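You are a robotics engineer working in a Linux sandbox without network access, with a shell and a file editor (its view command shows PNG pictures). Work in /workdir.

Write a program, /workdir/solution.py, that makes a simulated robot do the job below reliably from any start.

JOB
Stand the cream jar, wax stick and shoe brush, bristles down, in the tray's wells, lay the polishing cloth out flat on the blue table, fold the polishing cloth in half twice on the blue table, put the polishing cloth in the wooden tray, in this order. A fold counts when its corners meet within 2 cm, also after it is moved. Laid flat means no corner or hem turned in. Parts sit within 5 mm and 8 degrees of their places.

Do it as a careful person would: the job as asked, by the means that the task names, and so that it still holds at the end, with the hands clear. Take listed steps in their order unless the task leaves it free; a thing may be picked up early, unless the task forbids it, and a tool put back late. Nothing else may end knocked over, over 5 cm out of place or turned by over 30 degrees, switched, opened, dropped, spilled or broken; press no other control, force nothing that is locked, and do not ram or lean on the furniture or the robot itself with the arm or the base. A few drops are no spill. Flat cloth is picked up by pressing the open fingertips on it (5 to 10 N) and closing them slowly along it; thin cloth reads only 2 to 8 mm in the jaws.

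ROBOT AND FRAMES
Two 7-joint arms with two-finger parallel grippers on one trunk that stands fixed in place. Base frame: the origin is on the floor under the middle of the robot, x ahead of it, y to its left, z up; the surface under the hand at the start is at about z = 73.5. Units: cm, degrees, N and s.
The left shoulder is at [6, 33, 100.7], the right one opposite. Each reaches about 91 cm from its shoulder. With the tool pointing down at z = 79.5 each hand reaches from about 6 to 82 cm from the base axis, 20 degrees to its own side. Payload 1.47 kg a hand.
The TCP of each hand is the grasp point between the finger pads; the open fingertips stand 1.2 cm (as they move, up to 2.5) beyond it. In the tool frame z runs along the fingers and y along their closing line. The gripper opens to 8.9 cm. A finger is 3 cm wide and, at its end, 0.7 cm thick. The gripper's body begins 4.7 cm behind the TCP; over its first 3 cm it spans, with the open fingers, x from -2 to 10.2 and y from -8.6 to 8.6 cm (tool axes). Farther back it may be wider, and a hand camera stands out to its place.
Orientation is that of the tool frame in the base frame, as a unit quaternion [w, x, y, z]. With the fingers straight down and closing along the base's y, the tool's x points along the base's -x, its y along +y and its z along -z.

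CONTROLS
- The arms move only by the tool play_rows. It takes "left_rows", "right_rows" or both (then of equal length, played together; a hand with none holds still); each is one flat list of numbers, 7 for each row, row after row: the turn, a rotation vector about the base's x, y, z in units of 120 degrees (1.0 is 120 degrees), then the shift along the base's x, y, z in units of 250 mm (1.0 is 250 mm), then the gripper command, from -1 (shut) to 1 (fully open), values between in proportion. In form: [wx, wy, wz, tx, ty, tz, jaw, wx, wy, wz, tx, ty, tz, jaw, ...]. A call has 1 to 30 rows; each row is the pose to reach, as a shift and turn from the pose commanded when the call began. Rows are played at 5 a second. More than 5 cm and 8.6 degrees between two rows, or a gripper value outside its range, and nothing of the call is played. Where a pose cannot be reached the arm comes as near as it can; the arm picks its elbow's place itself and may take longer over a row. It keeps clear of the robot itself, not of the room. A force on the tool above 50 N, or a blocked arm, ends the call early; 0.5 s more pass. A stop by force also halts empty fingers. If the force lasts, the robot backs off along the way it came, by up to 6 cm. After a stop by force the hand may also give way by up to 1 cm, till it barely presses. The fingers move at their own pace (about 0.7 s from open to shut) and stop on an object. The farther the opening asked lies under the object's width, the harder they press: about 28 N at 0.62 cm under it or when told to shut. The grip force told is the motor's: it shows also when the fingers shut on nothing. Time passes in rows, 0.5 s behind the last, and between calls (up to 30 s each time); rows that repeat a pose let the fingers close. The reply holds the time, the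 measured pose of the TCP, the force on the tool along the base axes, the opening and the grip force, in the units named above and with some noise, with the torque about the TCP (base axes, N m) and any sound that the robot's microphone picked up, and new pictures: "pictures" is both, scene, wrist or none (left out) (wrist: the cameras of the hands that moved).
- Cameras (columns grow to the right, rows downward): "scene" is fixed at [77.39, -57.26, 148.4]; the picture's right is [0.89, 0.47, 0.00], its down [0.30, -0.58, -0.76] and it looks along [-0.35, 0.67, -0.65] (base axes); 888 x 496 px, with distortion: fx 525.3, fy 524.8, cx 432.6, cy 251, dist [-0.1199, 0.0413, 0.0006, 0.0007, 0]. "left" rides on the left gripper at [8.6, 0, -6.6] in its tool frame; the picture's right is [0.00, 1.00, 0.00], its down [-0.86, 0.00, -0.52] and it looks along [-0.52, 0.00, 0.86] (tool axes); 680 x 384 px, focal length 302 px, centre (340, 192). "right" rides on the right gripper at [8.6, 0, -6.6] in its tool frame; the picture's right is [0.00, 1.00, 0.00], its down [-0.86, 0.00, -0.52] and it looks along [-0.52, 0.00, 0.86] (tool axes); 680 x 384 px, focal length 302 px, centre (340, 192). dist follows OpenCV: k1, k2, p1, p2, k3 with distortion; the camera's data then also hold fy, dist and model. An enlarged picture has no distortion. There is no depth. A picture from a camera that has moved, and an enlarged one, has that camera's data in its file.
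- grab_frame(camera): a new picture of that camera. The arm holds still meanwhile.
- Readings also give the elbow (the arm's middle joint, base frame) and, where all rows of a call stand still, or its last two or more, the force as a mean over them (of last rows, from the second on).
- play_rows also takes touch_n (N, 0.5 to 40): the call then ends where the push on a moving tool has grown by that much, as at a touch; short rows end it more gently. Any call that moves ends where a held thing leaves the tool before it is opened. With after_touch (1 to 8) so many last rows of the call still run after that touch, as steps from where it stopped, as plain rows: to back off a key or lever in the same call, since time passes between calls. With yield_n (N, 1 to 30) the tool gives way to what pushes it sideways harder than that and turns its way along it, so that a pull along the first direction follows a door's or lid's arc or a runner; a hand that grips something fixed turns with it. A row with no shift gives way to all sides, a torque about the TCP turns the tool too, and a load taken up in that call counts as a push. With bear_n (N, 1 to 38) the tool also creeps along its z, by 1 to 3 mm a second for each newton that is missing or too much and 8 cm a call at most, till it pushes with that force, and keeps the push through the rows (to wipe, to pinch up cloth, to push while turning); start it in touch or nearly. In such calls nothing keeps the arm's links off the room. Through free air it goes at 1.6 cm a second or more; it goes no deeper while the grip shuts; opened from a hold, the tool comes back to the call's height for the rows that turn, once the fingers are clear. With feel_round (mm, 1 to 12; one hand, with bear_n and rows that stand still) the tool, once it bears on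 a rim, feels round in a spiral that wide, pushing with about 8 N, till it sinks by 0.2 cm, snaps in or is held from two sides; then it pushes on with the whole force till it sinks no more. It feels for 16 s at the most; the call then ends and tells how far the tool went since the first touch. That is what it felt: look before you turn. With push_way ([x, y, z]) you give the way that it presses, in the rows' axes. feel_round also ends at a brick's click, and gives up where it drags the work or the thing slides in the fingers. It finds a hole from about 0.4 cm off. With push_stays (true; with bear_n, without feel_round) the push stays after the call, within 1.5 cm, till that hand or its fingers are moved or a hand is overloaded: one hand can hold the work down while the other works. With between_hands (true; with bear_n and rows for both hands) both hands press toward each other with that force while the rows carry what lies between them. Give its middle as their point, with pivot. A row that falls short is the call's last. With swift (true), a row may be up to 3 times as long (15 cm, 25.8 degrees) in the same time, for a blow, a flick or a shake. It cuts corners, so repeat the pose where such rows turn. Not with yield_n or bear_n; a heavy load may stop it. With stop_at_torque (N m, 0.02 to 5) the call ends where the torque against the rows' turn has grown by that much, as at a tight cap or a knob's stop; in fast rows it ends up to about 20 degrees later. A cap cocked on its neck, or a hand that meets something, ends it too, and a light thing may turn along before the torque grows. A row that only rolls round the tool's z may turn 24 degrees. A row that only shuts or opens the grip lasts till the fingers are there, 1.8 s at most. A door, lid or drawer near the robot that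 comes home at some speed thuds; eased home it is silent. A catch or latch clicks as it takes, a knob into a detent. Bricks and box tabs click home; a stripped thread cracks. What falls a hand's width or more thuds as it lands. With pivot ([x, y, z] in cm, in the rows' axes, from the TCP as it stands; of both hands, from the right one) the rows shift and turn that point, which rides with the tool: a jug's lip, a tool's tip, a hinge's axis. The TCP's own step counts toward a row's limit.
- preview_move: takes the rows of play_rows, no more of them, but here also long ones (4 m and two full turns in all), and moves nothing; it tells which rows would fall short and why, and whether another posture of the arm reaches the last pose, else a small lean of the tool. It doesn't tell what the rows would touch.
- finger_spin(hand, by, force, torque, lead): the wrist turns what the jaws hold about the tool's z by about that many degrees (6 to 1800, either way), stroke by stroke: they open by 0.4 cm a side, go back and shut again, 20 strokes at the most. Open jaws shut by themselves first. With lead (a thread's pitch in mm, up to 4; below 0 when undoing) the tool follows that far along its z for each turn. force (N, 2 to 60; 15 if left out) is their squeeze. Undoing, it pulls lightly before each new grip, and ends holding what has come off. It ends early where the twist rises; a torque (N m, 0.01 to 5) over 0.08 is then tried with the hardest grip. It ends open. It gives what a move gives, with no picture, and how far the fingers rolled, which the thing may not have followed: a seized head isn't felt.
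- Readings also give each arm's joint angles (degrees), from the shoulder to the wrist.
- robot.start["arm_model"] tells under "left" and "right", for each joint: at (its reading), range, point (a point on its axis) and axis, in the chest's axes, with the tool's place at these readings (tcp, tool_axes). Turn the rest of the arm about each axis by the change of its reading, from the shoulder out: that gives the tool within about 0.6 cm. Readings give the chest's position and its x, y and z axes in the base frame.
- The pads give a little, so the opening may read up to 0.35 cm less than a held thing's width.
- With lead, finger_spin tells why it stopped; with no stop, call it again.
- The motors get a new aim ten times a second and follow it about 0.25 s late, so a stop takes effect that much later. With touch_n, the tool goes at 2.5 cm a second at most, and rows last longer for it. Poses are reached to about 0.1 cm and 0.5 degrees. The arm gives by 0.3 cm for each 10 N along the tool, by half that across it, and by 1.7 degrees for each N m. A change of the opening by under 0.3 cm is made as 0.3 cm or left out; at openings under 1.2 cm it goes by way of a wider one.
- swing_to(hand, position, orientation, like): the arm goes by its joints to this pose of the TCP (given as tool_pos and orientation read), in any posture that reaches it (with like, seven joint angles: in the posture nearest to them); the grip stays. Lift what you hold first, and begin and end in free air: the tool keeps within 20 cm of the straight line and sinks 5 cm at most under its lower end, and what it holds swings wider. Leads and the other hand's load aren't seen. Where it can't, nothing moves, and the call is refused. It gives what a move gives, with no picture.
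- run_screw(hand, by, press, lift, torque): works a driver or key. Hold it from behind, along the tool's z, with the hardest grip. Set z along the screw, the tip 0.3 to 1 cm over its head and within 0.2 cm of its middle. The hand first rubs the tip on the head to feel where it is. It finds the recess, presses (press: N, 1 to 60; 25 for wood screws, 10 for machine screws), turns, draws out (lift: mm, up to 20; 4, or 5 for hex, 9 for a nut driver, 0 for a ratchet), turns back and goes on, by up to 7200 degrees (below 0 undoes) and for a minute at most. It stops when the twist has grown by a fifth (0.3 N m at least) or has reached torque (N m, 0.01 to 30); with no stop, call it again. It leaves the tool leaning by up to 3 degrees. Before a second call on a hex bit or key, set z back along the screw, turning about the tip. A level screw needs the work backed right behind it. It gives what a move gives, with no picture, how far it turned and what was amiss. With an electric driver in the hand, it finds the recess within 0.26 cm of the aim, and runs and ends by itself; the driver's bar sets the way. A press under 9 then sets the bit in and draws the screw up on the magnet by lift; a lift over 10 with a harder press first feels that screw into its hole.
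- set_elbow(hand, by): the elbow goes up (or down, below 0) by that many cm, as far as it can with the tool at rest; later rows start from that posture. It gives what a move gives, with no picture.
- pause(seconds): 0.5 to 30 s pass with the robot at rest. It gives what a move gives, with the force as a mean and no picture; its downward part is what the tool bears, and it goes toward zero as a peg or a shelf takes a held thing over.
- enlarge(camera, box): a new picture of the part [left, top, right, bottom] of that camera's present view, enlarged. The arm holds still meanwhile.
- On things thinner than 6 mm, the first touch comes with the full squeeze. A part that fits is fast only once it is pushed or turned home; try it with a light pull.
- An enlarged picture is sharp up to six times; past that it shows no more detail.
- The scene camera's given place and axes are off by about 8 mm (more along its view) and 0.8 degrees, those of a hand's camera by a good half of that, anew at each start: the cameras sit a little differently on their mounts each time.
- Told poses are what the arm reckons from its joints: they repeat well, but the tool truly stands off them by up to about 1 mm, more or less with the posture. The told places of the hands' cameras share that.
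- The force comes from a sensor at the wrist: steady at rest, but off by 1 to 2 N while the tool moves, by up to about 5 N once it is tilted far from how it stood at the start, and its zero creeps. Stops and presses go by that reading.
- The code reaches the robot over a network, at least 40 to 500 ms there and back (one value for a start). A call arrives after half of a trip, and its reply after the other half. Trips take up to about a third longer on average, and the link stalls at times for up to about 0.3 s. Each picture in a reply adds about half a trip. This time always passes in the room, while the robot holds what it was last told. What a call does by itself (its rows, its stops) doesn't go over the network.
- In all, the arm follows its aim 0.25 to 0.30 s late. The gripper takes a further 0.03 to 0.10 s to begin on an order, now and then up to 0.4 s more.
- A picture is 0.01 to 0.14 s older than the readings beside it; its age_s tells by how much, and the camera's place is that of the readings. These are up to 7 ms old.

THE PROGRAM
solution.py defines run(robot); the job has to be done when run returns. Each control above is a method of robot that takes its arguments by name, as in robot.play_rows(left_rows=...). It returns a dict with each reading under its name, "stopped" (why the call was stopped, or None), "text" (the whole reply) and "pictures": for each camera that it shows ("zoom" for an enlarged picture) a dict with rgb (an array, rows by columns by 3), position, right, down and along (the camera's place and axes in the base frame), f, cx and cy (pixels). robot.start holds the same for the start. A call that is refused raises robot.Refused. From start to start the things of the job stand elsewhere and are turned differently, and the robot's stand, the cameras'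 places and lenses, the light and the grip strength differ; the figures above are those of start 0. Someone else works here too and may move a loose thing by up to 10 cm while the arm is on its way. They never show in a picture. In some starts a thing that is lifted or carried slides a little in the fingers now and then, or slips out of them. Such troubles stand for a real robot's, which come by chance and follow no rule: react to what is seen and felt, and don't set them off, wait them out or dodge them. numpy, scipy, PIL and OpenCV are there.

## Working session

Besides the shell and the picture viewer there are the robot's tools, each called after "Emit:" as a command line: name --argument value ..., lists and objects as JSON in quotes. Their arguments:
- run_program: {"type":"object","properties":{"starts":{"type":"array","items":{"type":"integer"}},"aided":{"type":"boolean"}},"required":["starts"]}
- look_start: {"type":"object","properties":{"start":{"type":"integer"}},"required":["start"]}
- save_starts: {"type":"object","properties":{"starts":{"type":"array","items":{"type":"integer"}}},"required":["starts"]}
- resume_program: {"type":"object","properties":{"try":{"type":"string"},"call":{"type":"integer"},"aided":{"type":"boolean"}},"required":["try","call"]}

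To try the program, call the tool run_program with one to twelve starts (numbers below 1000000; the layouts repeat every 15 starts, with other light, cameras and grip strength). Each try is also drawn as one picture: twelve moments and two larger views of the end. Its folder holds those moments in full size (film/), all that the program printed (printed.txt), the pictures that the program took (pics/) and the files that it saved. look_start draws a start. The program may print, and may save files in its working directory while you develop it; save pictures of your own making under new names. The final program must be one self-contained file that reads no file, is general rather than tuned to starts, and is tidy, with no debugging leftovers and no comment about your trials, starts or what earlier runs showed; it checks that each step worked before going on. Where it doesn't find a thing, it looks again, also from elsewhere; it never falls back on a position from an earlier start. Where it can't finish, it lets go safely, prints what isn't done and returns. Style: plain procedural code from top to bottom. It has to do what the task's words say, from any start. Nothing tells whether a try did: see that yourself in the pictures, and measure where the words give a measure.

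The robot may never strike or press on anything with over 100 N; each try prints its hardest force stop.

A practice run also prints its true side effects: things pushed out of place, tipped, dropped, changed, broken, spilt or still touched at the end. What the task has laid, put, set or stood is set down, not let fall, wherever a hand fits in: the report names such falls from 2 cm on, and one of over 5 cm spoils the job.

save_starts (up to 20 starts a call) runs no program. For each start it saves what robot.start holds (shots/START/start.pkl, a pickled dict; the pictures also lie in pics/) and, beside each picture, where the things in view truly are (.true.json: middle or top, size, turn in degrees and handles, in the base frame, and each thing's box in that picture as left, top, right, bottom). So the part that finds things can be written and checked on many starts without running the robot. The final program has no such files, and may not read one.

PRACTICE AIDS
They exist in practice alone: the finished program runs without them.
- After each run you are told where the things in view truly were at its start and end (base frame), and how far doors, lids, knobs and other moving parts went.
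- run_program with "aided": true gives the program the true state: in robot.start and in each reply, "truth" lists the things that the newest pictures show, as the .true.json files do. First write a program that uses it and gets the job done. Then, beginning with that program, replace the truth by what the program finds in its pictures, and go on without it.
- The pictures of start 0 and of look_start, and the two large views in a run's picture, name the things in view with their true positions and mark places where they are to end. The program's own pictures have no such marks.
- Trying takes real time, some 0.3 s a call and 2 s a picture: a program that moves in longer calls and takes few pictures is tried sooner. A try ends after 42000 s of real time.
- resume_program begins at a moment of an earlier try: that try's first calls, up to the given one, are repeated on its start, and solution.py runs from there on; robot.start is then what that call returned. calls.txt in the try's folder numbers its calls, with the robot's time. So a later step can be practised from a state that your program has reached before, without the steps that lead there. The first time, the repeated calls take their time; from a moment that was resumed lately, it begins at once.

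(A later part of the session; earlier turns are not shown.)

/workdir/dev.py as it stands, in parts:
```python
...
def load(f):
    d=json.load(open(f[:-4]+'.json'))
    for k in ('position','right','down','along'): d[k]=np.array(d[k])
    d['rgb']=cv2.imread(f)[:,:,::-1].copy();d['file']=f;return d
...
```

```bash
cd /workdir && cat src/d_cloth.py src/e_spread.py src/f_fold.py src/y_main.py x_head.py lg.sh
```

```text
# ---------------------------------------------------------------- seeing the cloth

def tray_mask(picture):
    corners = rectangle((0, 0), np.array(TRAY_SIZE) + 1.0)
    return hull_mask(picture, np.vstack([on_tray(corners, 0.0), on_tray(corners, 6.5)]))


def cloth_outline(pictures, height=0.2):
    """The outline of the cloth on the table, anticlockwise, with a point every 0.2 cm; or None."""
    grid = map_points(S["table"][0] - 4, S["table"][1] + 4, 0.1, height)
    inside, seen = True, False
    for picture in pictures:
        pixels = project(picture, grid)
        shown = sample(picture["clear"], pixels) > 0.99
        plain = over_table(grid, -1.5) & (sample(tray_mask(picture), pixels) < 0.01)
        cloth = np.where(plain, sample(colours(picture)["not blue"], pixels), sample(picture["cloth"], pixels))
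        inside = inside & (~shown | (cloth > 0.5))
        seen = seen | shown
    mask = cv2.morphologyEx((inside & seen).astype(np.uint8), cv2.MORPH_OPEN, np.ones((3, 3), np.uint8))
    contours = cv2.findContours(mask, cv2.RETR_EXTERNAL, cv2.CHAIN_APPROX_NONE)[0]
    contour = max(contours, key=cv2.contourArea, default=None)
    if contour is None or cv2.contourArea(contour) < 3000:
        return None
    points = ndimage.gaussian_filter1d(grid[contour[:, 0, 1], contour[:, 0, 0], :2], 1.5, axis=0, mode="wrap")
    points = points if area(points) > 0 else points[::-1]
    run = np.append(0, np.cumsum(length(np.roll(points, -1, 0) - points)))
    return np.stack([np.interp(np.arange(0, run[-1], 0.2), run[:-1], own, period=run[-1]) for own in points.T], 1)


def cross(a, b):
    return a[..., 0] * b[..., 1] - a[..., 1] * b[..., 0]


def area(polygon):
    return cross(polygon, np.roll(polygon, -1, 0)).sum() / 2


def straight_run(points):
    """How far these outline points go on nearly straight, in cm."""
    for count in range(10, min(len(points), 170), 3):
        aside = cross(points[3:count] - points[3], unit(points[count] - points[3]))
        if np.abs(aside).max() > 0.15 + 0.008 * count:
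            break
    return 0.2 * count


def outline_corners(line):
    """The outline's jutting points, each with its tip, the ways of its two legs and how like a corner it is."""
    before, after = unit(np.roll(line, 10, 0) - line), unit(np.roll(line, -10, 0) - line)
    bend = 180 - np.degrees(np.arctan2(cross(after, before), (after * before).sum(1))) % 360
    corners = []
    for index in np.flatnonzero((bend == ndimage.maximum_filter1d(bend, 17, mode="wrap")) & (bend > 30)):
        ahead = np.roll(line, -index, 0)
        sides = ahead, np.roll(ahead[::-1], 1, 0)
        legs = [unit(side[12:18].mean(0) - side[3:9].mean(0)) for side in sides]
        angle = np.degrees(np.arctan2(cross(*legs), legs[0] @ legs[1])) % 360
        starts = [side[3:9].mean(0) for side in sides]
        tip = starts[0] + legs[0] * cross(starts[1] - starts[0], legs[1]) / max(cross(*legs), 0.2)
        runs = [straight_run(side) for side in sides]
        likeness = (np.exp(-((angle - 88) / 22) ** 2) * np.exp(-(length(tip - line[index]) / 0.7) ** 2)
                    * np.prod(np.clip(np.array(runs) / 8, 0, 1) ** 0.5))
        corners.append({"index": index, "tip": tip if length(tip - line[index]) < 1 else line[index], "legs": legs,
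                        "angle": angle, "runs": runs, "likeness": likeness})
    return corners


# ---------------------------------------------------------------- handling the cloth

PINCH_WIDTH = 4.0


def lane():
    """The y of the middle of the free table beside the tray."""
    (_, right), (_, left) = S["table"]
    sides = on_tray(rectangle((0, 0), TRAY_SIZE))[:, 1]
    return (right + sides.min()) / 2 if sides.min() - right > left - sides.max() else (left + sides.max()) / 2


def look_at_cloth(middle=None):
    """Pictures from both hands, looking down on the free part of the table."""
    middle = np.array([57.0, lane()] if middle is None else middle)
    views = {hand: reaching(hand, *view_pose(middle + [-5.0, SIDE[hand] * 13.0], 40.0)) for hand in HANDS}
    move({hand: [raised(hand, 12.0), views[hand]] for hand in HANDS}, step=4.8,
         widths=dict.fromkeys(HANDS, FULL_OPEN), settle=2)
    pictures = [take_picture(hand) for hand in HANDS]
    note('LOOK', cloth_truth())  #DBG
    return pictures
def cloth_truth():  #DBG
    t = tr('polishing cloth')  #DBG
    return (t['own_corners'], t['lies_open'], t['top_z']) if t else None  #DBG
def snap(tag):  #DBG
    S['truth'] = S['robot'].grab_frame(camera='scene').get('truth', []); note('snap', tag, cloth_truth(), *[(tcp(h), opening(h), force(h)) for h in HANDS])  #DBG
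def dump(tag, **k):  #DBG
    pickle.dump({'S': {k: v for k, v in S.items() if k not in ('robot', 'now')}, **{a: [{x: y for x, y in p.items() if x in ('hand', 'width', 'rgb', 'f', 'centre', 'told_place', 'told_axes')} for p in b] if a == 'pictures' else b for a, b in k.items()}}, open('d%03d_%s.pkl' % (S['calls'], tag), 'wb'))  #DBG


def depth_inside(line, point):
    return cv2.pointPolygonTest(line.astype(np.float32), (float(point[0]), float(point[1])), True)


def pinch_pose(spot, heading, pitch=0.0, width=PINCH_WIDTH):
    """The pose at which the fingertips rest on the table at this spot."""
    lean = pitch * way(heading)
    axes = tool_axes(heading, lean)
    return pose(at_height(spot, 0.0) - tip_length(width) * axes[:, 2] - np.sign(axes[2, 0]) * -1.2 * axes[:, 0]
                * (abs(pitch) > 1), heading, lean)


def pinch_spot(line, corner, heading, width=PINCH_WIDTH):
    """The spot nearest to an outline's corner where both fingertips rest on the cloth, or None."""
    tips = rectangle((0, 0), (1.8, width + 1.2)) @ about(UP, heading)[:2, :2].T
    inward = angle_of(corner["legs"][0]) + corner["angle"] / 2
    for distance in np.arange(1.5, 6.6, 0.25):
        for aside in (0, -15, 15, -30, 30):
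            spot = corner["tip"] + distance * way(inward + aside)
            if min(depth_inside(line, spot + tip) for tip in tips) >= 0.6:
                return spot
    return None


def hand_points(hand_pose, width=PINCH_WIDTH):
    return in_base(np.vstack([finger_points(width), body_points(width)]), hand_pose)


def pinch_options(hand, line, corner):
    """Ways for this hand to pinch the cloth at an outline's corner, each with its cost."""
    options = []
    for heading in angle_of(corner["legs"][0]) + np.arange(0, 360, 45):
        heading = nearest_turn(heading, outward(hand, corner["tip"]))
        spot = pinch_spot(line, corner, heading)
        if spot is None or not over_table(spot, -2.5):
            continue
        for pitch in sorted(range(-20, 21, 5), key=abs):
            hand_pose = pinch_pose(spot, heading, pitch)
            cost = strain(hand, hand_pose) + abs(pitch) / 6 + length(spot - corner["tip"]) / 2
            if cost < np.inf and clearance(hand_points(hand_pose), None) > 0.4:
                options.append((cost, hand_pose))
                break
    return sorted(options, key=lambda option: option[0])


def rub(widths, slides, push):
    """Open or shut the pressed fingertips slowly, the hands sliding along by so much per cm of opening."""
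    rows = {}
    for hand, slide in slides.items():
        start = opening(hand)
        rows[hand] = [[0, 0, 0, *(np.append(slide, 0.0) * (start - w) / 2
                                  + (tip_length(w) - tip_length(start) - push) * UP) / 25, jaw_command(w)]
                      for w in [widths[0], *widths, widths[-1], widths[-1]]]
    S["width"].update(dict.fromkeys(slides, widths[-1]))
    play(rows)


def pinch(grasps, middle, width=PINCH_WIDTH, push=0.33):
    """Press the open fingertips on the cloth and close them; the finger nearer the cloth's middle stays put."""
    travel({hand: reaching(hand, *shifted(own, 7.0 * UP), spare=0.3) for hand, own in grasps.items()},
           dict.fromkeys(grasps, width), height=10.0)
    move({hand: [shifted(own, 1.2 * UP)] for hand, own in grasps.items()}, step=0.5, settle=0, touch_n=6.0)
    slides = {}
    for hand, own in grasps.items():
        go(hand, shifted(own, -0.5 * UP), step=0.25, settle=0, touch_n=3.0)
        S["inner"][hand] = np.clip(1.5 * unit(middle - own[0][:2]) @ way(own[1] + 90), -1, 1)
        slides[hand] = S["inner"][hand] * way(own[1] + 90)
    note('touched', *[(tcp(h) - grasps[h][0], force(h)) for h in grasps])  #DBG
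    rub(np.linspace(width, 0.0, int(width / 0.45)), slides, push)
    note('closed', *[(opening(h), S['now'][h + '_grip_force'], force(h)) for h in grasps])  #DBG
    move({hand: [shifted(pose_now(hand), 1.5 * UP)] for hand in grasps}, step=0.75)
    note('lifted', *[(opening(h), S['now'][h + '_grip_force'], force(h)) for h in grasps], cloth_truth())  #DBG
    return all(holds_cloth(hand) for hand in grasps)


def holds_cloth(hand):
    return opening(hand) > 0.08


def release(hands):
    """Set the pinched cloth down and rub the pinched ridge flat with the opening fingertips."""
    for hand in hands:
        touch_down(hand, tcp(hand)[2] - S["z"] - tip_length(0.0) + 0.2, push=2.5, step=0.25)
    rub([0.0, *np.linspace(1.0, PINCH_WIDTH + 1.0, 8)],
        {hand: S["inner"][hand] * way(pose_now(hand)[1] + 90) for hand in hands}, 0.15)
    note('released', *[force(h) for h in hands])  #DBG
    move({hand: [raised(hand, 8.0)] for hand in hands}, step=2.0, settle=0)


def tip_pose(hand, xy, height, heading, lean=(0.0, 0.0)):
    """The pose with the shut fingertips at this place, leaning outward if need be."""
    tip = at_height(xy, height)
    _, _, lean = reaching(hand, tip - tip_length(0.0) * tool_axes(heading, lean)[:, 2], heading, lean, spare=0.8)
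    return pose(tip - tip_length(0.0) * tool_axes(heading, lean)[:, 2], heading, lean)


def carry_pair(stations, gap, headings, **options):
    """Take both hands, side by side at this gap, through stations of x and fingertip height."""
    return move({hand: [tip_pose(hand, (x, lane() + SIDE[hand] * gap / 2), height, headings[hand])
                        for x, height in stations] for hand in HANDS}, **options)


def hang_and_lay(middle):
    """Lift the cloth by both pinches, draw it taut and lay it out, trailing on the side where it lay."""
    between, start = (tcp("left") - tcp("right"))[:2], (tcp("left") + tcp("right"))[:2] / 2
    gap, turn = length(between), 90.0 - angle_of(between)
    headings = {hand: float(np.clip(pose_now(hand)[1] + turn, -100, 100)) for hand in HANDS}
    near = S["table"][0][0]
    if cross(middle - start, between) > 0:
        hung, stations = (near + 32.0, 32.0), [(near + 34.0, 29.0), (near + 29.0, 24.0), (near + 17.0, 11.0), (near + 4.0, 1.2)]
    else:
        hung, stations = (near + 1.0, 32.0), [(near + 1.0, 28.0), (near + 7.0, 20.0), (near + 20.0, 9.0), (near + 34.0, 1.2)]
    move({hand: [reaching(hand, tcp(hand) + [min(0.0, 60.0 - start[0]) / 2, 0.0, 14.0], *pose_now(hand)[1:])]
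          for hand in HANDS}, step=3.0, settle=0)
    carry_pair([hung], gap, headings, step=3.0)
    carry_pair([hung], 40.0, headings, step=0.25, settle=0, touch_n=2.5)
    note('taut', length(tcp('left') - tcp('right')), opening('left'), opening('right'))  #DBG
    gap = length(tcp("left") - tcp("right")) - 0.5
    carry_pair(stations, gap, headings, step=2.5)
    release(HANDS)
    return gap


def lift_and_lay(hand):
    """Lift the cloth by one pinch till it hangs free and draw it out along the table."""
    near, y = S["table"][0][0], lane()
    heading = float(np.clip(pose_now(hand)[1], -90, 90))
    lifted = reaching(hand, tcp(hand) + [min(0.0, 60.0 - tcp(hand)[0]) / 2, 0.0, 14.0], *pose_now(hand)[1:])
    path = [tip_pose(hand, (x, y), height, heading)
            for x, height in ((near + 10.0, 38.0), (near + 2.0, 38.0), (near + 8.0, 24.0), (near + 24.0, 9.0), (near + 38.0, 1.5))]
    go(hand, lifted, *path, step=3.0)
    release([hand])


def choose_pinches(line):
    """The pinches that promise to open the cloth most: two if the hands can reach them, else one."""
    corners = sorted(outline_corners(line), key=lambda corner: -corner["likeness"] + corner["angle"] / 500)[:7]
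    for corner in corners:
        corner["options"] = {hand: pinch_options(hand, line, corner) for hand in HANDS}
        corner["worth"] = 6 * corner["likeness"] + (150 - corner["angle"]) / 40
    best = (-np.inf, None)
    for corner, hand in product(corners, HANDS):
        for cost, hand_pose in corner["options"][hand][:1]:
            best = max(best, (corner["worth"] - cost - 8, {hand: hand_pose}), key=lambda choice: choice[0])
    for a, b in product(corners, corners):
        between = a["tip"] - b["tip"]
        span = length(between)
        if span < 12 or between[1] < -0.3 * span:
            continue
        edge = any(min(a["runs"][k], b["runs"][1 - k]) > 15 and a["legs"][k] @ between < -0.9 * span for k in (0, 1))
        worth = a["worth"] + b["worth"] + 6 * (edge and 26 < span < 31.5) - 2 * max(0.0, span - 32)
        for (left_cost, left), (right_cost, right) in product(a["options"]["left"], b["options"]["right"]):
            turn = 90 - angle_of(between)
            score = worth - left_cost - right_cost - abs(turn) / 60 - (abs(left[1] + turn) + abs(right[1] + turn)) / 150
            if score > best[0] and length(hand_points(left)[:, None] - hand_points(right)).min() > 4.0:
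                best = (score, {"left": left, "right": right})
    note('choose', best)  #DBG
    return best[1]


def square_corners(line):
    """The cloth's four corners if it lies out flat, else None."""
    corners = [corner for corner in outline_corners(line) if corner["angle"] < 125]
    if len(corners) != 4:
        return None
    tips = np.array([corner["tip"] for corner in corners])
    sides = length(tips - np.roll(tips, 1, 0))
    note('square', sides, area(line), [round(c['angle']) for c in corners])  #DBG
    return tips if sides.min() > CLOTH_SIZE - 1.8 and area(line) > 0.94 * CLOTH_SIZE ** 2 else None


def spread_cloth():
    """Hang and lay the cloth till it lies flat; gives its corners, or None."""
    middle = (66.0, lane())
    for _ in range(8):
        pictures = look_at_cloth(middle)
        middle = None
        line = cloth_outline(pictures)
        if line is None:
            continue
        corners = square_corners(line)
        grasps = None if corners is not None else choose_pinches(line)
        dump('spread', pictures=pictures, line=line, grasps=grasps, truth=cloth_truth())  #DBG
        if corners is not None:
            return corners
        if grasps is None:
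            continue
        park(*[hand for hand in HANDS if hand not in grasps])
        pinch(grasps, line.mean(0))
        holding = [hand for hand in grasps if holds_cloth(hand)]
        if len(holding) == 2:
            hang_and_lay(line.mean(0))
        elif holding:
            park(OTHER[holding[0]])
            lift_and_lay(holding[0])
    return None


# ---------------------------------------------------------------- folding

def tip_now(hand):
    return tcp(hand) + tip_length(0.0) * axes_now(hand)[:, 2]
def look(tag):  #DBG
    P = look_at_cloth(); line = cloth_outline(P); dump(tag, pictures=P, line=line, truth=cloth_truth())  #DBG
    c = np.array(cloth_truth()[0]); note(tag, area(line), 'DIST', [round(float(length(c[i] - c[j])), 1) for i, j in ((0, 1), (1, 2), (2, 3), (3, 0), (0, 2), (1, 3))])  #DBG
    return line  #DBG


def ordered(corners, first):
    """The corners of an outline, beginning with the one that lies farthest along this way."""
    return np.roll(corners, -np.argmax(corners @ first), 0)


def drop_crease(hands, back):
    set_jaws(dict.fromkeys(hands, 2.5), wait=1)
    move({hand: [shifted(pose_now(hand), np.append(4.0 * np.asarray(back), 1.0)),
                 shifted(pose_now(hand), np.append(5.0 * np.asarray(back), 7.0))] for hand in hands}, step=1.0, settle=0)


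def fold_across(corners):
    """Pinch both ends of the middle line, lift, and lay both halves down together."""
    near_right, far_right, far_left, near_left = ordered(corners, (-1, -1))
    ends = {"left": (near_left + far_left) / 2, "right": (near_right + far_right) / 2}
    along = unit(ends["left"] - ends["right"])
    grasps = {hand: pinch_pose(ends[hand] - SIDE[hand] * 2.0 * along, angle_of(SIDE[hand] * along)) for hand in HANDS}
    if not pinch(grasps, corners.mean(0)):
        return False
    gap, x, near = length(tcp("left") - tcp("right")), corners.mean(0)[0], S["table"][0][0]
    move({hand: [shifted(pose_now(hand), 6.0 * UP)] for hand in HANDS}, step=2.0, settle=0)
    carry_pair([(x + 3.0, 17.0), (near + 27.5, 17.0)], gap, {hand: SIDE[hand] * 90.0 for hand in HANDS}, step=2.0, settle=2)
    move({hand: [tip_pose(hand, (near + x, lane() + SIDE[hand] * gap / 2), height, SIDE[hand] * 90.0, (tilt, 0.0))
                 for x, height, tilt in ((25.5, 13.0, 10), (19.5, 8.0, 25), (11.5, 2.5, 40), (8.5, 1.2, 40))]
          for hand in HANDS}, step=1.5)
    drop_crease(HANDS, (-1.0, 0.0))
    return True


def fold_along(line):
    """Pinch the middle of the strip, lift, and lay both halves down together."""
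    box = ordered(cv2.boxPoints(cv2.minAreaRect(line.astype(np.float32))).astype(float), (-1, -1))
    middle, heading = box.mean(0), angle_of(box[1] - box[0])
    park("left")
    if not pinch({"right": pinch_pose(middle, heading, width=5.0)}, middle, width=5.0):
        return False
    x, y = middle[0], lane()
    go("right", shifted(pose_now("right"), 6.0 * UP), tip_pose("right", (x, y + 3.0), 17.0, 0.0),
       tip_pose("right", (x, y + 12.0), 17.0, 0.0), step=2.0, settle=2)
    go("right", *[tip_pose("right", (x, y + along), height, 0.0, (0.0, tilt))
                  for along, height, tilt in ((10.0, 13.0, 10), (4.0, 8.0, 25), (-4.0, 2.5, 45), (-7.0, 1.4, 45))], step=1.5)
    snap('fold2 held')  #DBG
    drop_crease(["right"], (0.0, -1.0))
    return True


# ---------------------------------------------------------------- the job

def begin(robot):
    S.update(robot=robot, now=robot.start, z=73.5, width=dict.fromkeys(HANDS, FULL_OPEN), frames={}, stood=[],
             table=None, misses=[], inner={},
             mount=dict.fromkeys(HANDS, np.zeros(6)), cast=dict.fromkeys(HANDS, np.zeros(2)))


def run(robot):
    begin(robot)
    if not survey():
        print("Not done: the blue table or the tray was not found.")
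        return
    for name in THINGS:
        if not stand_in_well(name):
            print("Not done:", name)
    pickle.dump({k: v for k, v in S.items() if k not in ('robot', 'now')}, open('state.pkl', 'wb'))  #DBG
    corners = spread_cloth()
    if corners is not None:
        fold_across(corners)
        line = look('fold1')
        fold_along(line)
        look('fold2')
    pickle.dump({k: v for k, v in S.items() if k not in ('robot', 'now')}, open('state.pkl', 'wb'))  #DBG
def resume(robot, run):
    begin(robot)
    S.update(pickle.load(open('/workdir/runs/%s/state.pkl' % run, 'rb')))
    S['now'] = robot.pause(seconds=0.5); S['calls'] = 0; S['inner'] = {}
    S['width'] = {h: (opening(h) if opening(h) > 1 else 0.0) for h in HANDS}
#!/bin/bash
sed 's/array//g; s/np.float64//g; s/[()]//g; s/  */ /g; s/\[ /[/g; s/ ,/,/g' runs/$1/log.txt | cut -c1-${2:-260}
```

```bash
cd /workdir && cat t_d.py v.py v2.py mont.py dev.py; ls runs/016_start7 runs/016_start7/* | head -60; ls pics shots start0 | head -60; nproc; free -g
```

```text
from t_cl import *
import pickle
def loadd(f):
    d=pickle.load(open(f,'rb')); S.update(d['S'])
    P=[prepare({'rgb':p['rgb'],'f':p['f'],'cx':p['centre'][0]+.5,'cy':p['centre'][1]+.5,'position':p['told_place'],'right':p['told_axes'][0],'down':p['told_axes'][1],'along':p['told_axes'][2]},p['hand'],p['width']) for p in d['pictures']]
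    return d,P
if __name__=='__main__':
    ims=[];lab=[]
    for run in sys.argv[1:]:
        for f in sorted(glob.glob(f'runs/{run}/d*.pkl')):
            d,P=loadd(f); line=d.get('line')
            if line is None: continue
            ims.append(draw(P,line,outline_corners(line),d['truth'][0] if d.get('truth') else None,span=44,size=230,marks=[g[0] for g in (d.get('grasps') or {}).values()])); lab.append(f[14:-11]+' %.0f %s'%(area(line),d['truth'][1] if d.get('truth') else ''))
    mont(ims,8,'tmp/a.png',1,lab)
import sys,glob,json
from t_d import *
run=sys.argv[1]
ims=[]
for f in sorted(glob.glob(f'runs/{run}/d*.pkl')):
    d,P=loadd(f); line=d.get('line')
    if line is None: continue
    ims.append(draw(P,line,outline_corners(line),d['truth'][0] if d.get('truth') else None,span=40,size=400,marks=[g[0] for g in (d.get('grasps') or {}).values()]))
for f in sorted(glob.glob(f'runs/{run}/pics/*scene.png')):
    if '000_' in f: continue
    ims.append(cv2.resize(cv2.imread(f)[130:430,280:580],(400,400)))
for f in sorted(glob.glob(f'runs/{run}/pics/*zoom.png')): ims.append(cv2.resize(cv2.imread(f),(400,226)))
mont(ims,4,'tmp/a.png',1)
import sys,glob,cv2
from mont import mont
ims=[]
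for run in sys.argv[1:]:
  for f in sorted(glob.glob(f'runs/{run}/pics/*.png'))[3:]:
    i=cv2.imread(f)
    ims.append(cv2.resize(i[130:430,280:580],(400,400)) if 'scene' in f else cv2.resize(i[:,148:532],(400,400)))
mont(ims[-8:],4,'tmp/a.png',1)
import sys,cv2,numpy as np
def mont(files,cols,out,scale=1.0,labels=None):
    ims=[cv2.imread(f) if isinstance(f,str) else f for f in files]
    ims=[cv2.resize(i,None,fx=scale,fy=scale,interpolation=cv2.INTER_AREA) for i in ims]
    h=max(i.shape[0] for i in ims); w=max(i.shape[1] for i in ims)
    rows=(len(ims)+cols-1)//cols
    M=np.zeros((rows*h,cols*w,3),np.uint8)
    for k,i in enumerate(ims):
        r,c=divmod(k,cols); M[r*h:r*h+i.shape[0],c*w:c*w+i.shape[1]]=i
        l=labels[k] if labels else (files[k][-28:] if isinstance(files[k],str) else str(k))
        cv2.putText(M,l,(c*w+3,r*h+14),0,0.45,(0,0,0),3);cv2.putText(M,l,(c*w+3,r*h+14),0,0.45,(0,255,0),1)
    cv2.imwrite(out,M)
if __name__=='__main__':
    mont(sys.argv[4:],int(sys.argv[2]),sys.argv[1],float(sys.argv[3]))
import json,cv2,numpy as np,glob,pickle
np.set_printoptions(precision=2,suppress=True,linewidth=200)
def load(f):
    d=json.load(open(f[:-4]+'.json'))
    for k in ('position','right','down','along'): d[k]=np.array(d[k])
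    d['rgb']=cv2.imread(f)[:,:,::-1].copy();d['file']=f;return d
def truth(layout):
    T={}
    for c in ['scene','right','left']:
        for t in json.load(open(f'shots/{layout%15}/pics/000_{c}.true.json'))['things']:
            T.setdefault(t['name'],t)
    return T
def ray(p,u):
    u=np.array([[u]],float)
    if 'dist' in p: x,y=cv2.undistortPoints(u,np.array([[p['f'],0,p['cx']],[0,p['fy'],p['cy']],[0,0,1]]),np.array(p['dist'],float))[0,0]
    else: x,y=(u[0,0]-[p['cx'],p['cy']])/p['f']
    d=p['right']*x+p['down']*y+p['along'];return d/np.linalg.norm(d)
def tri(obs):
    A=0;b=0
    for p,u in obs:
        d=ray(p,u);M=np.eye(3)-np.outer(d,d);A=A+M;b=b+M@p['position']
    return np.linalg.solve(A,b)
def onz(p,u,z):
    d=ray(p,u);return p['position']+d*(z-p['position'][2])/d[2]
runs/016_start7/calls.txt
runs/016_start7/d077_spread.pkl
runs/016_start7/d094_spread.pkl
runs/016_start7/d111_spread.pkl
runs/016_start7/d128_spread.pkl
runs/016_start7/d145_spread.pkl
runs/016_start7/d159_fold1.pkl
runs/016_start7/d173_fold2.pkl
runs/016_start7/film.png
runs/016_start7/log.txt
runs/016_start7/printed.txt
runs/016_start7/solution.py
runs/016_start7/state.pkl

runs/016_start7:
calls.txt
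d077_spread.pkl
d094_spread.pkl
d111_spread.pkl
d128_spread.pkl
d145_spread.pkl
d159_fold1.pkl
d173_fold2.pkl
film.png
log.txt
printed.txt
solution.py
state.pkl
pics:

shots:
0
1
10
11
12
13
14
15
16
17
18
19
2
20
21
22
23
24
25
26
27
28
29
3
30
31
32
33
34
4
5
6
7
8
9

start0:
pics
2
               total        used        free      shared  buff/cache   available
Mem:               3           0           3           0           0           3
Swap:              0           0           0
```

```bash
cd /workdir && python3 t_d.py 009_start0 009_start12 009_start14 009_start3 009_start8 && cp tmp/a.png tmp/a9.png && python3 t_d.py 016_start0 016_start1 016_start3 016_start5 016_start7 016_start8 && cat t_cl.py
```

```text
from t_ov import *
import glob,sys,re
def draw(P,line,corners=(),true=None,centre=None,span=44,size=400,marks=()):
    c=np.array(centre if centre is not None else (line.min(0)+line.max(0))/2);k=size/span
    g=map_points(c-span/2,c+span/2-1e-6,1/k,0.2)[::-1,::-1]
    im=sample(P[0]['rgb'],project(P[0],g))[:,:,::-1].astype('u1').copy()
    px=lambda p:tuple(np.round([(c[1]+span/2-p[1])*k-1,(c[0]+span/2-p[0])*k-1]).astype(int))
    if line is not None: cv2.polylines(im,[np.array([px(p) for p in line])],True,(0,0,255),1)
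    for q in corners:
        cv2.circle(im,px(q['tip']),3,(255,0,0),-1);cv2.putText(im,'%.0f:%.1f'%(q['angle'],q['likeness']),px(q['tip']),0,0.4,(255,255,255),1)
    for i,t in enumerate(true or []): cv2.circle(im,px(t),6,(0,200,0) if t[2]<74.3 else (255,0,255),1)
    for m in marks: cv2.drawMarker(im,px(m),(0,0,0),0,10,2)
    return im
if __name__=='__main__':
  ims=[];lab=[]
  for run in sorted(glob.glob('runs/00[78]_*'))[:12]:
    run=run[5:];state(run);T=dev.truth(int(run.split('start')[1]))
    fs=sorted(glob.glob(f'runs/{run}/pics/*_[lr]*.png'))[-2:][::-1];P=[pic(run,f.split('/')[-1][:-4],8.89) for f in fs]
    line=cloth_outline(P);ims.append(draw(P,line,outline_corners(line),T['polishing cloth']['own_corners'],span=34,size=380));lab.append(run)
  mont(ims,4,'tmp/a.png',1,lab)
```

View /workdir/tmp/a9.png

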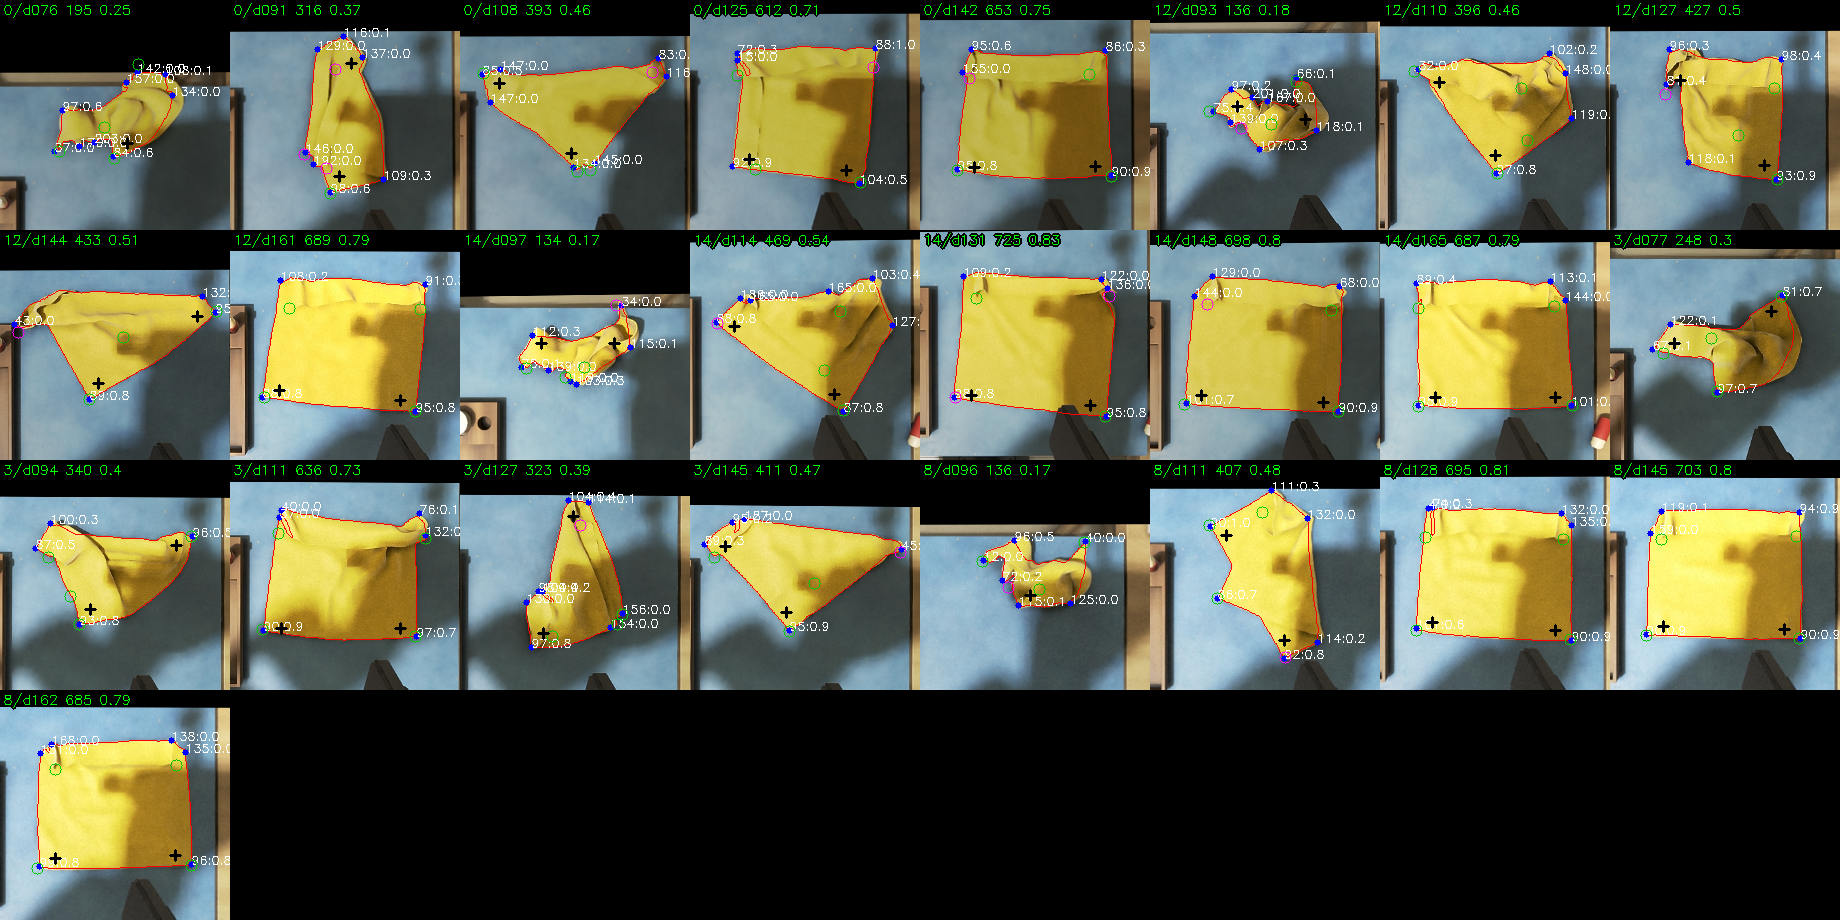

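View /workdir/tmp/a.png

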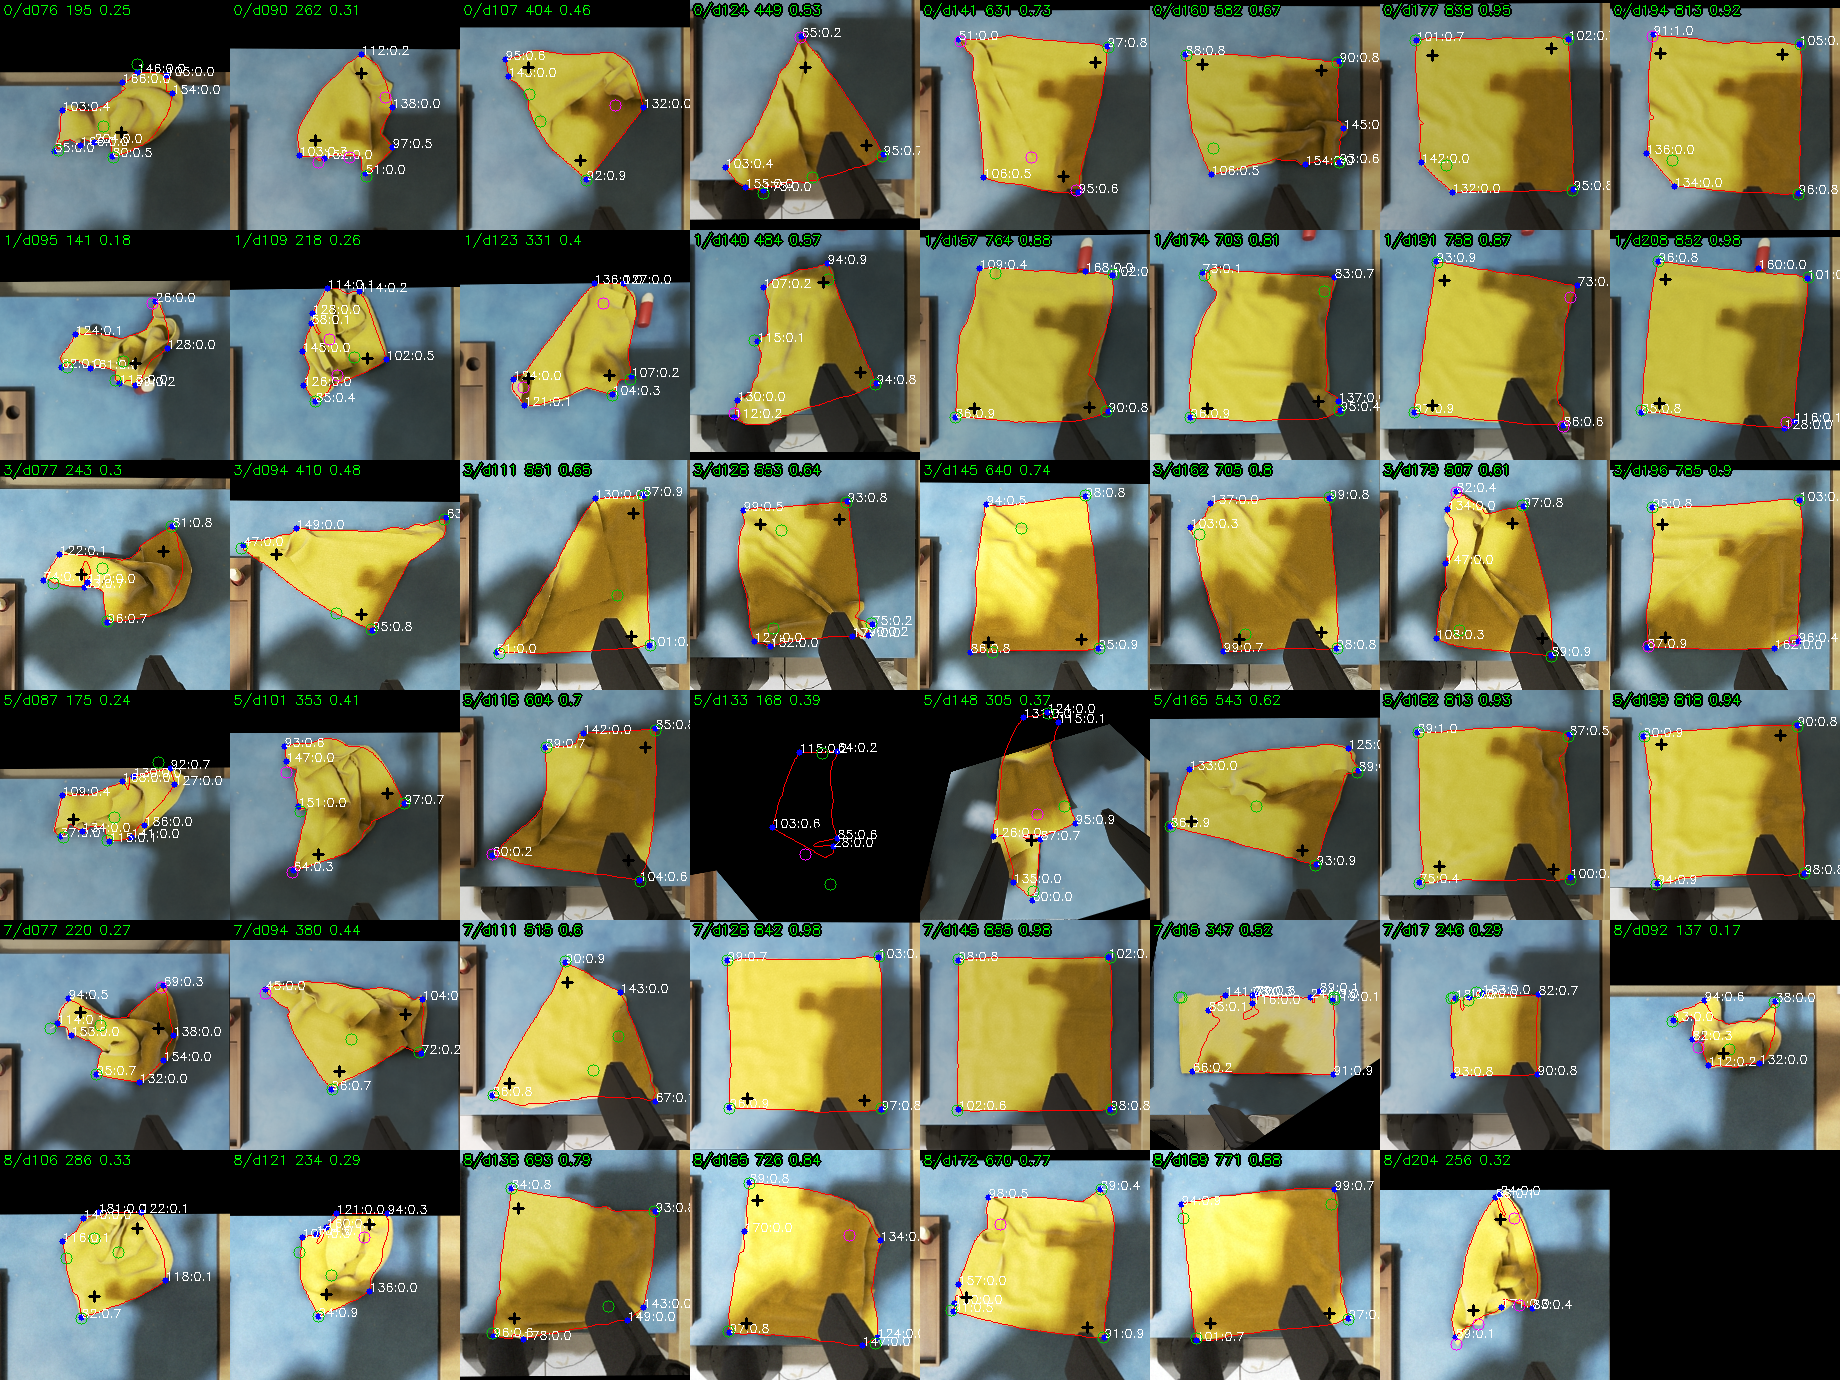

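View /workdir/runs/016_start7/film.png

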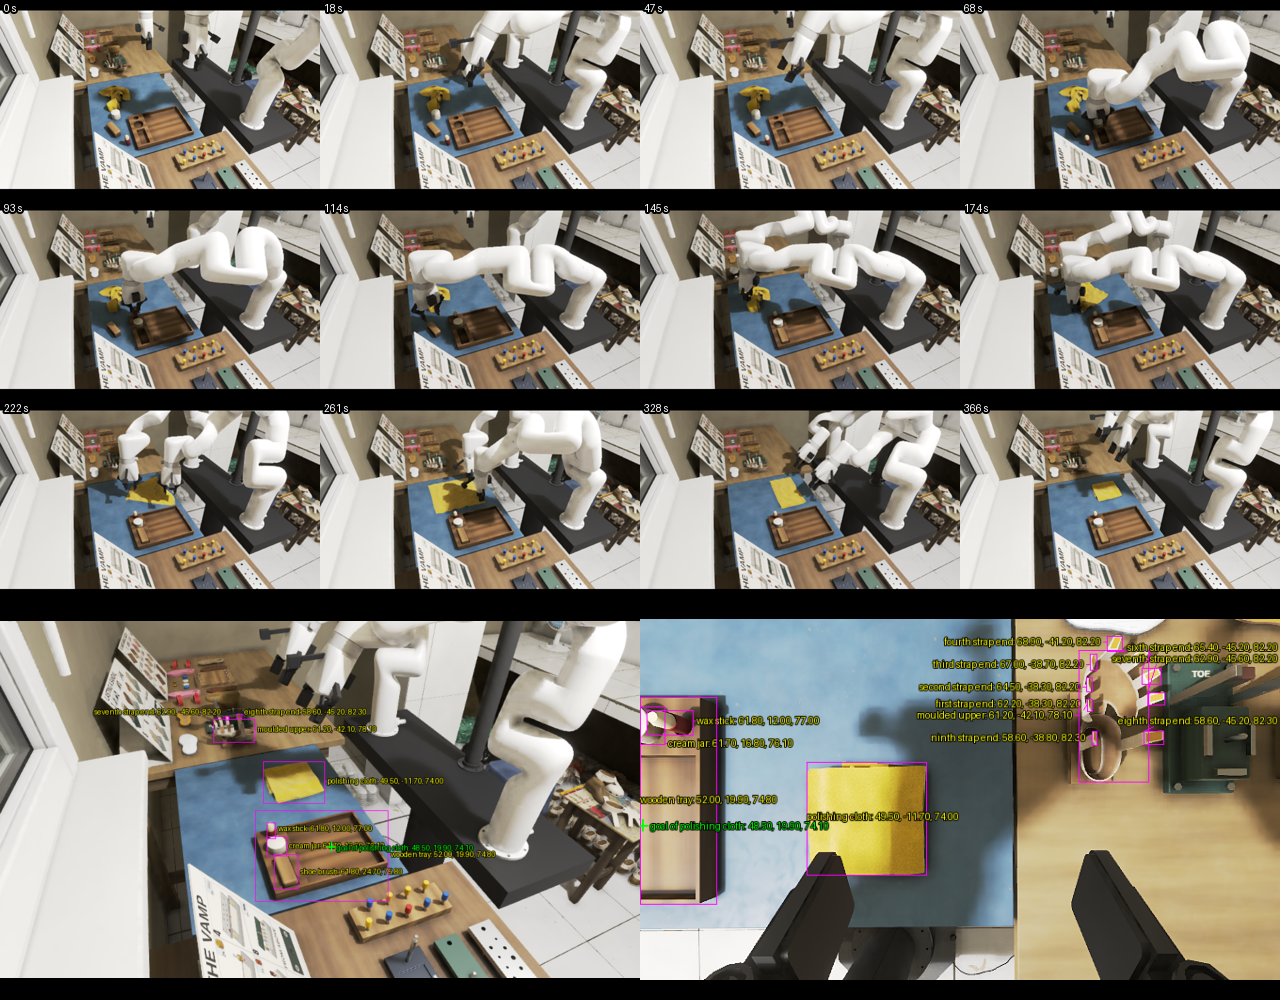

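```bash
cd /workdir && for r in 016_start0 016_start1 016_start3 016_start5 016_start7 016_start8; do echo == $r; grep -h '!!' runs/$r/log.txt | cut -c1-260 | head -12; done; head -5 runs/016_start7/calls.txt; python3 - <<'E'
import pickle,numpy as np
np.set_printoptions(precision=2,suppress=True,linewidth=200)
s=pickle.load(open('shots/0/start.pkl','rb'))
for h in ('left','right'):
    m=s['arm_model'][h]
    for k,v in m.items(): print(h,k,np.array(v).tolist())
E
```

```text
== 016_start0
[163/151 #82]    !! right hand out of reach, approached as far as the arm can: row 1 (row 1: the arm is stretched; short by 0.8 cm and 0.0 degrees)
[197/235 #95]    !! left hand out of reach, approached as far as the arm can: row 7 (row 7: the arm would meet the other arm; short by 0.6 cm and 0.0 degrees)
[325/658 #151]    !! stopped in row 15 (left hand): the held thing left the tool; the commanded pose is now the measured one
[461/1036 #207]    !! left hand out of reach, approached as far as the arm can: row 9 (row 9: the arm is stretched; short by 0.4 cm and 0.0 degrees)
== 016_start1
== 016_start3
[169/170 #82]    !! left hand out of reach, approached as far as the arm can: row 7 (row 7: the arm is stretched; short by 0.3 cm and 0.0 degrees)
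[255/426 #118]    !! left hand out of reach, approached as far as the arm can: row 4 (row 4: the arm would meet the other arm; short by 2.2 cm and 0.0 degrees)
[435/928 #197]    !! left hand out of reach, approached as far as the arm can: row 13 (row 13: the arm would meet the other arm; short by 0.9 cm and 1.0 degrees)
== 016_start5
[266/433 #129]    !! right hand out of reach, approached as far as the arm can: row 6 (row 6: joint 1 at its end (1 is at the shoulder); short by 0.5 cm and 0.0 degrees)
[269/437 #131]    !! right hand out of reach, approached as far as the arm can: row 1 (row 1: joint 1 at its end (1 is at the shoulder); short by 3.6 cm and 0.0 degrees)
[271/439 #134]    !! right hand out of reach, approached as far as the arm can: row 2 (row 2: joint 1 at its end (1 is at the shoulder); short by 3.0 cm and 0.0 degrees)
[286/477 #140]    !! right hand out of reach, approached as far as the arm can: row 1 (row 1: joint 1 at its end (1 is at the shoulder); short by 2.1 cm and 0.0 degrees)
[288/481 #141]    !! left hand out of reach, approached as far as the arm can: row 3 (row 3: the arm would meet the other arm; short by 1.9 cm and 0.0 degrees)
[289/483 #142]    !! left hand out of reach, approached as far as the arm can: row 1 (row 1: the arm would meet the other arm; short by 2.4 cm and 0.0 degrees)
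[296/493 #146]    !! left hand out of reach, approached as far as the arm can: row 1 (row 1: the arm would meet the other arm; short by 1.5 cm and 0.0 degrees)
[300/497 #149]    !! stopped in row 13 (left hand): the arm was blocked (hand on the other arm); the commanded pose is now the measured one
== 016_start7
[329/664 #157]    !! right hand out of reach, approached as far as the arm can: row 3 (row 3: joint 1 at its end (1 is at the shoulder); short by 0.7 cm and 3.0 degrees)
[334/668 #161]    !! right hand out of reach, approached as far as the arm can: row 3 (row 3: joint 1 at its end (1 is at the shoulder); short by 1.3 cm and 7.0 degrees)
== 016_start8
[226/289 #107]    !! left hand out of reach, approached as far as the arm can: row 10 (row 10: the arm would meet the other arm; short by 1.1 cm and 3.0 degrees)
[238/319 #111]    !! left hand out of reach, approached as far as the arm can: row 4 (row 4: the arm would meet the other arm; short by 0.4 cm and 0.0 degrees)
[241/333 #113]    !! left hand out of reach, approached as far as the arm can: row 1 (row 1: the arm would meet the other arm; short by 1.2 cm and 0.0 degrees)
[243/344 #114]    !! right hand out of reach, approached as far as the arm can: row 7 (row 7: the arm would meet the other arm; short by 2.8 cm and 0.0 degrees)
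[245/353 #115]    !! right hand out of reach, approached as far as the arm can: row 5 (row 5: the arm is stretched; short by 1.4 cm and 0.0 degrees)
[439/912 #196]    !! stopped in row 6 (left hand): the held thing left the tool; the commanded pose is now the measured one
[476/1024 #212]    !! right hand out of reach, approached as far as the arm can: row 1 (row 1: the arm would meet the other arm; short by 1.9 cm and 4.0 degrees)
1 6.6 s play_rows
2 7.8 s play_rows
3 9.8 s play_rows
4 9.8 s grab_frame
5 9.9 s grab_frame
left at [-19.15, -15.68, -25.63, 127.81, -7.27, 66.47, 139.0]
left range [[-175.0, 175.0], [-116.0, 118.0], [-175.0, 175.0], [-3.0, 181.0], [-175.0, 175.0], [-95.0, 178.0], [-175.0, 175.0]]
left point [[6.0, 33.0, 0.0], [6.0, 33.0, 0.0], [-1.48, 30.4, 28.21], [2.08, 34.04, 29.49], [27.45, 57.42, 22.92], [27.45, 57.42, 22.92], [33.2, 62.41, 13.23]]
left axis [[0.0, 0.0, -1.0], [-0.328, 0.9447, 0.0], [0.2553, 0.0886, -0.9628], [-0.6891, 0.7151, -0.1169], [-0.6923, -0.6021, 0.3977], [-0.6565, 0.7543, -0.0008], [-0.0017, -0.0005, 1.0]]
left slides [False, False, False, False, False, False, False]
left tcp [33.23, 62.42, -1.75]
left tool_axes [[-1.0, -0.0006, -0.0017], [-0.0006, 1.0, 0.0005], [0.0017, 0.0005, -1.0]]
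right at [60.02, -22.59, -21.45, 117.63, -8.16, 83.56, -138.98]
right range [[-175.0, 175.0], [-116.0, 118.0], [-175.0, 175.0], [-3.0, 181.0], [-175.0, 175.0], [-95.0, 178.0], [-175.0, 175.0]]
right point [[6.0, -33.0, 0.0], [6.0, -33.0, 0.0], [0.38, -42.75, 27.05], [4.29, -39.8, 28.93], [31.35, -17.74, 32.74], [31.35, -17.74, 32.74], [37.09, -12.75, 23.04]]
right axis [[0.0, 0.0, 1.0], [-0.8662, 0.4997, 0.0], [-0.1919, -0.3328, 0.9233], [-0.6375, 0.7575, 0.1405], [0.7501, 0.6519, -0.1114], [-0.6561, 0.7547, -0.0006], [0.001, 0.0, -1.0]]
right slides [False, False, False, False, False, False, False]
right tcp [37.11, -12.75, 8.06]
right tool_axes [[-1.0, 0.0003, -0.001], [0.0003, 1.0, 0.0], [0.001, 0.0, -1.0]]
```

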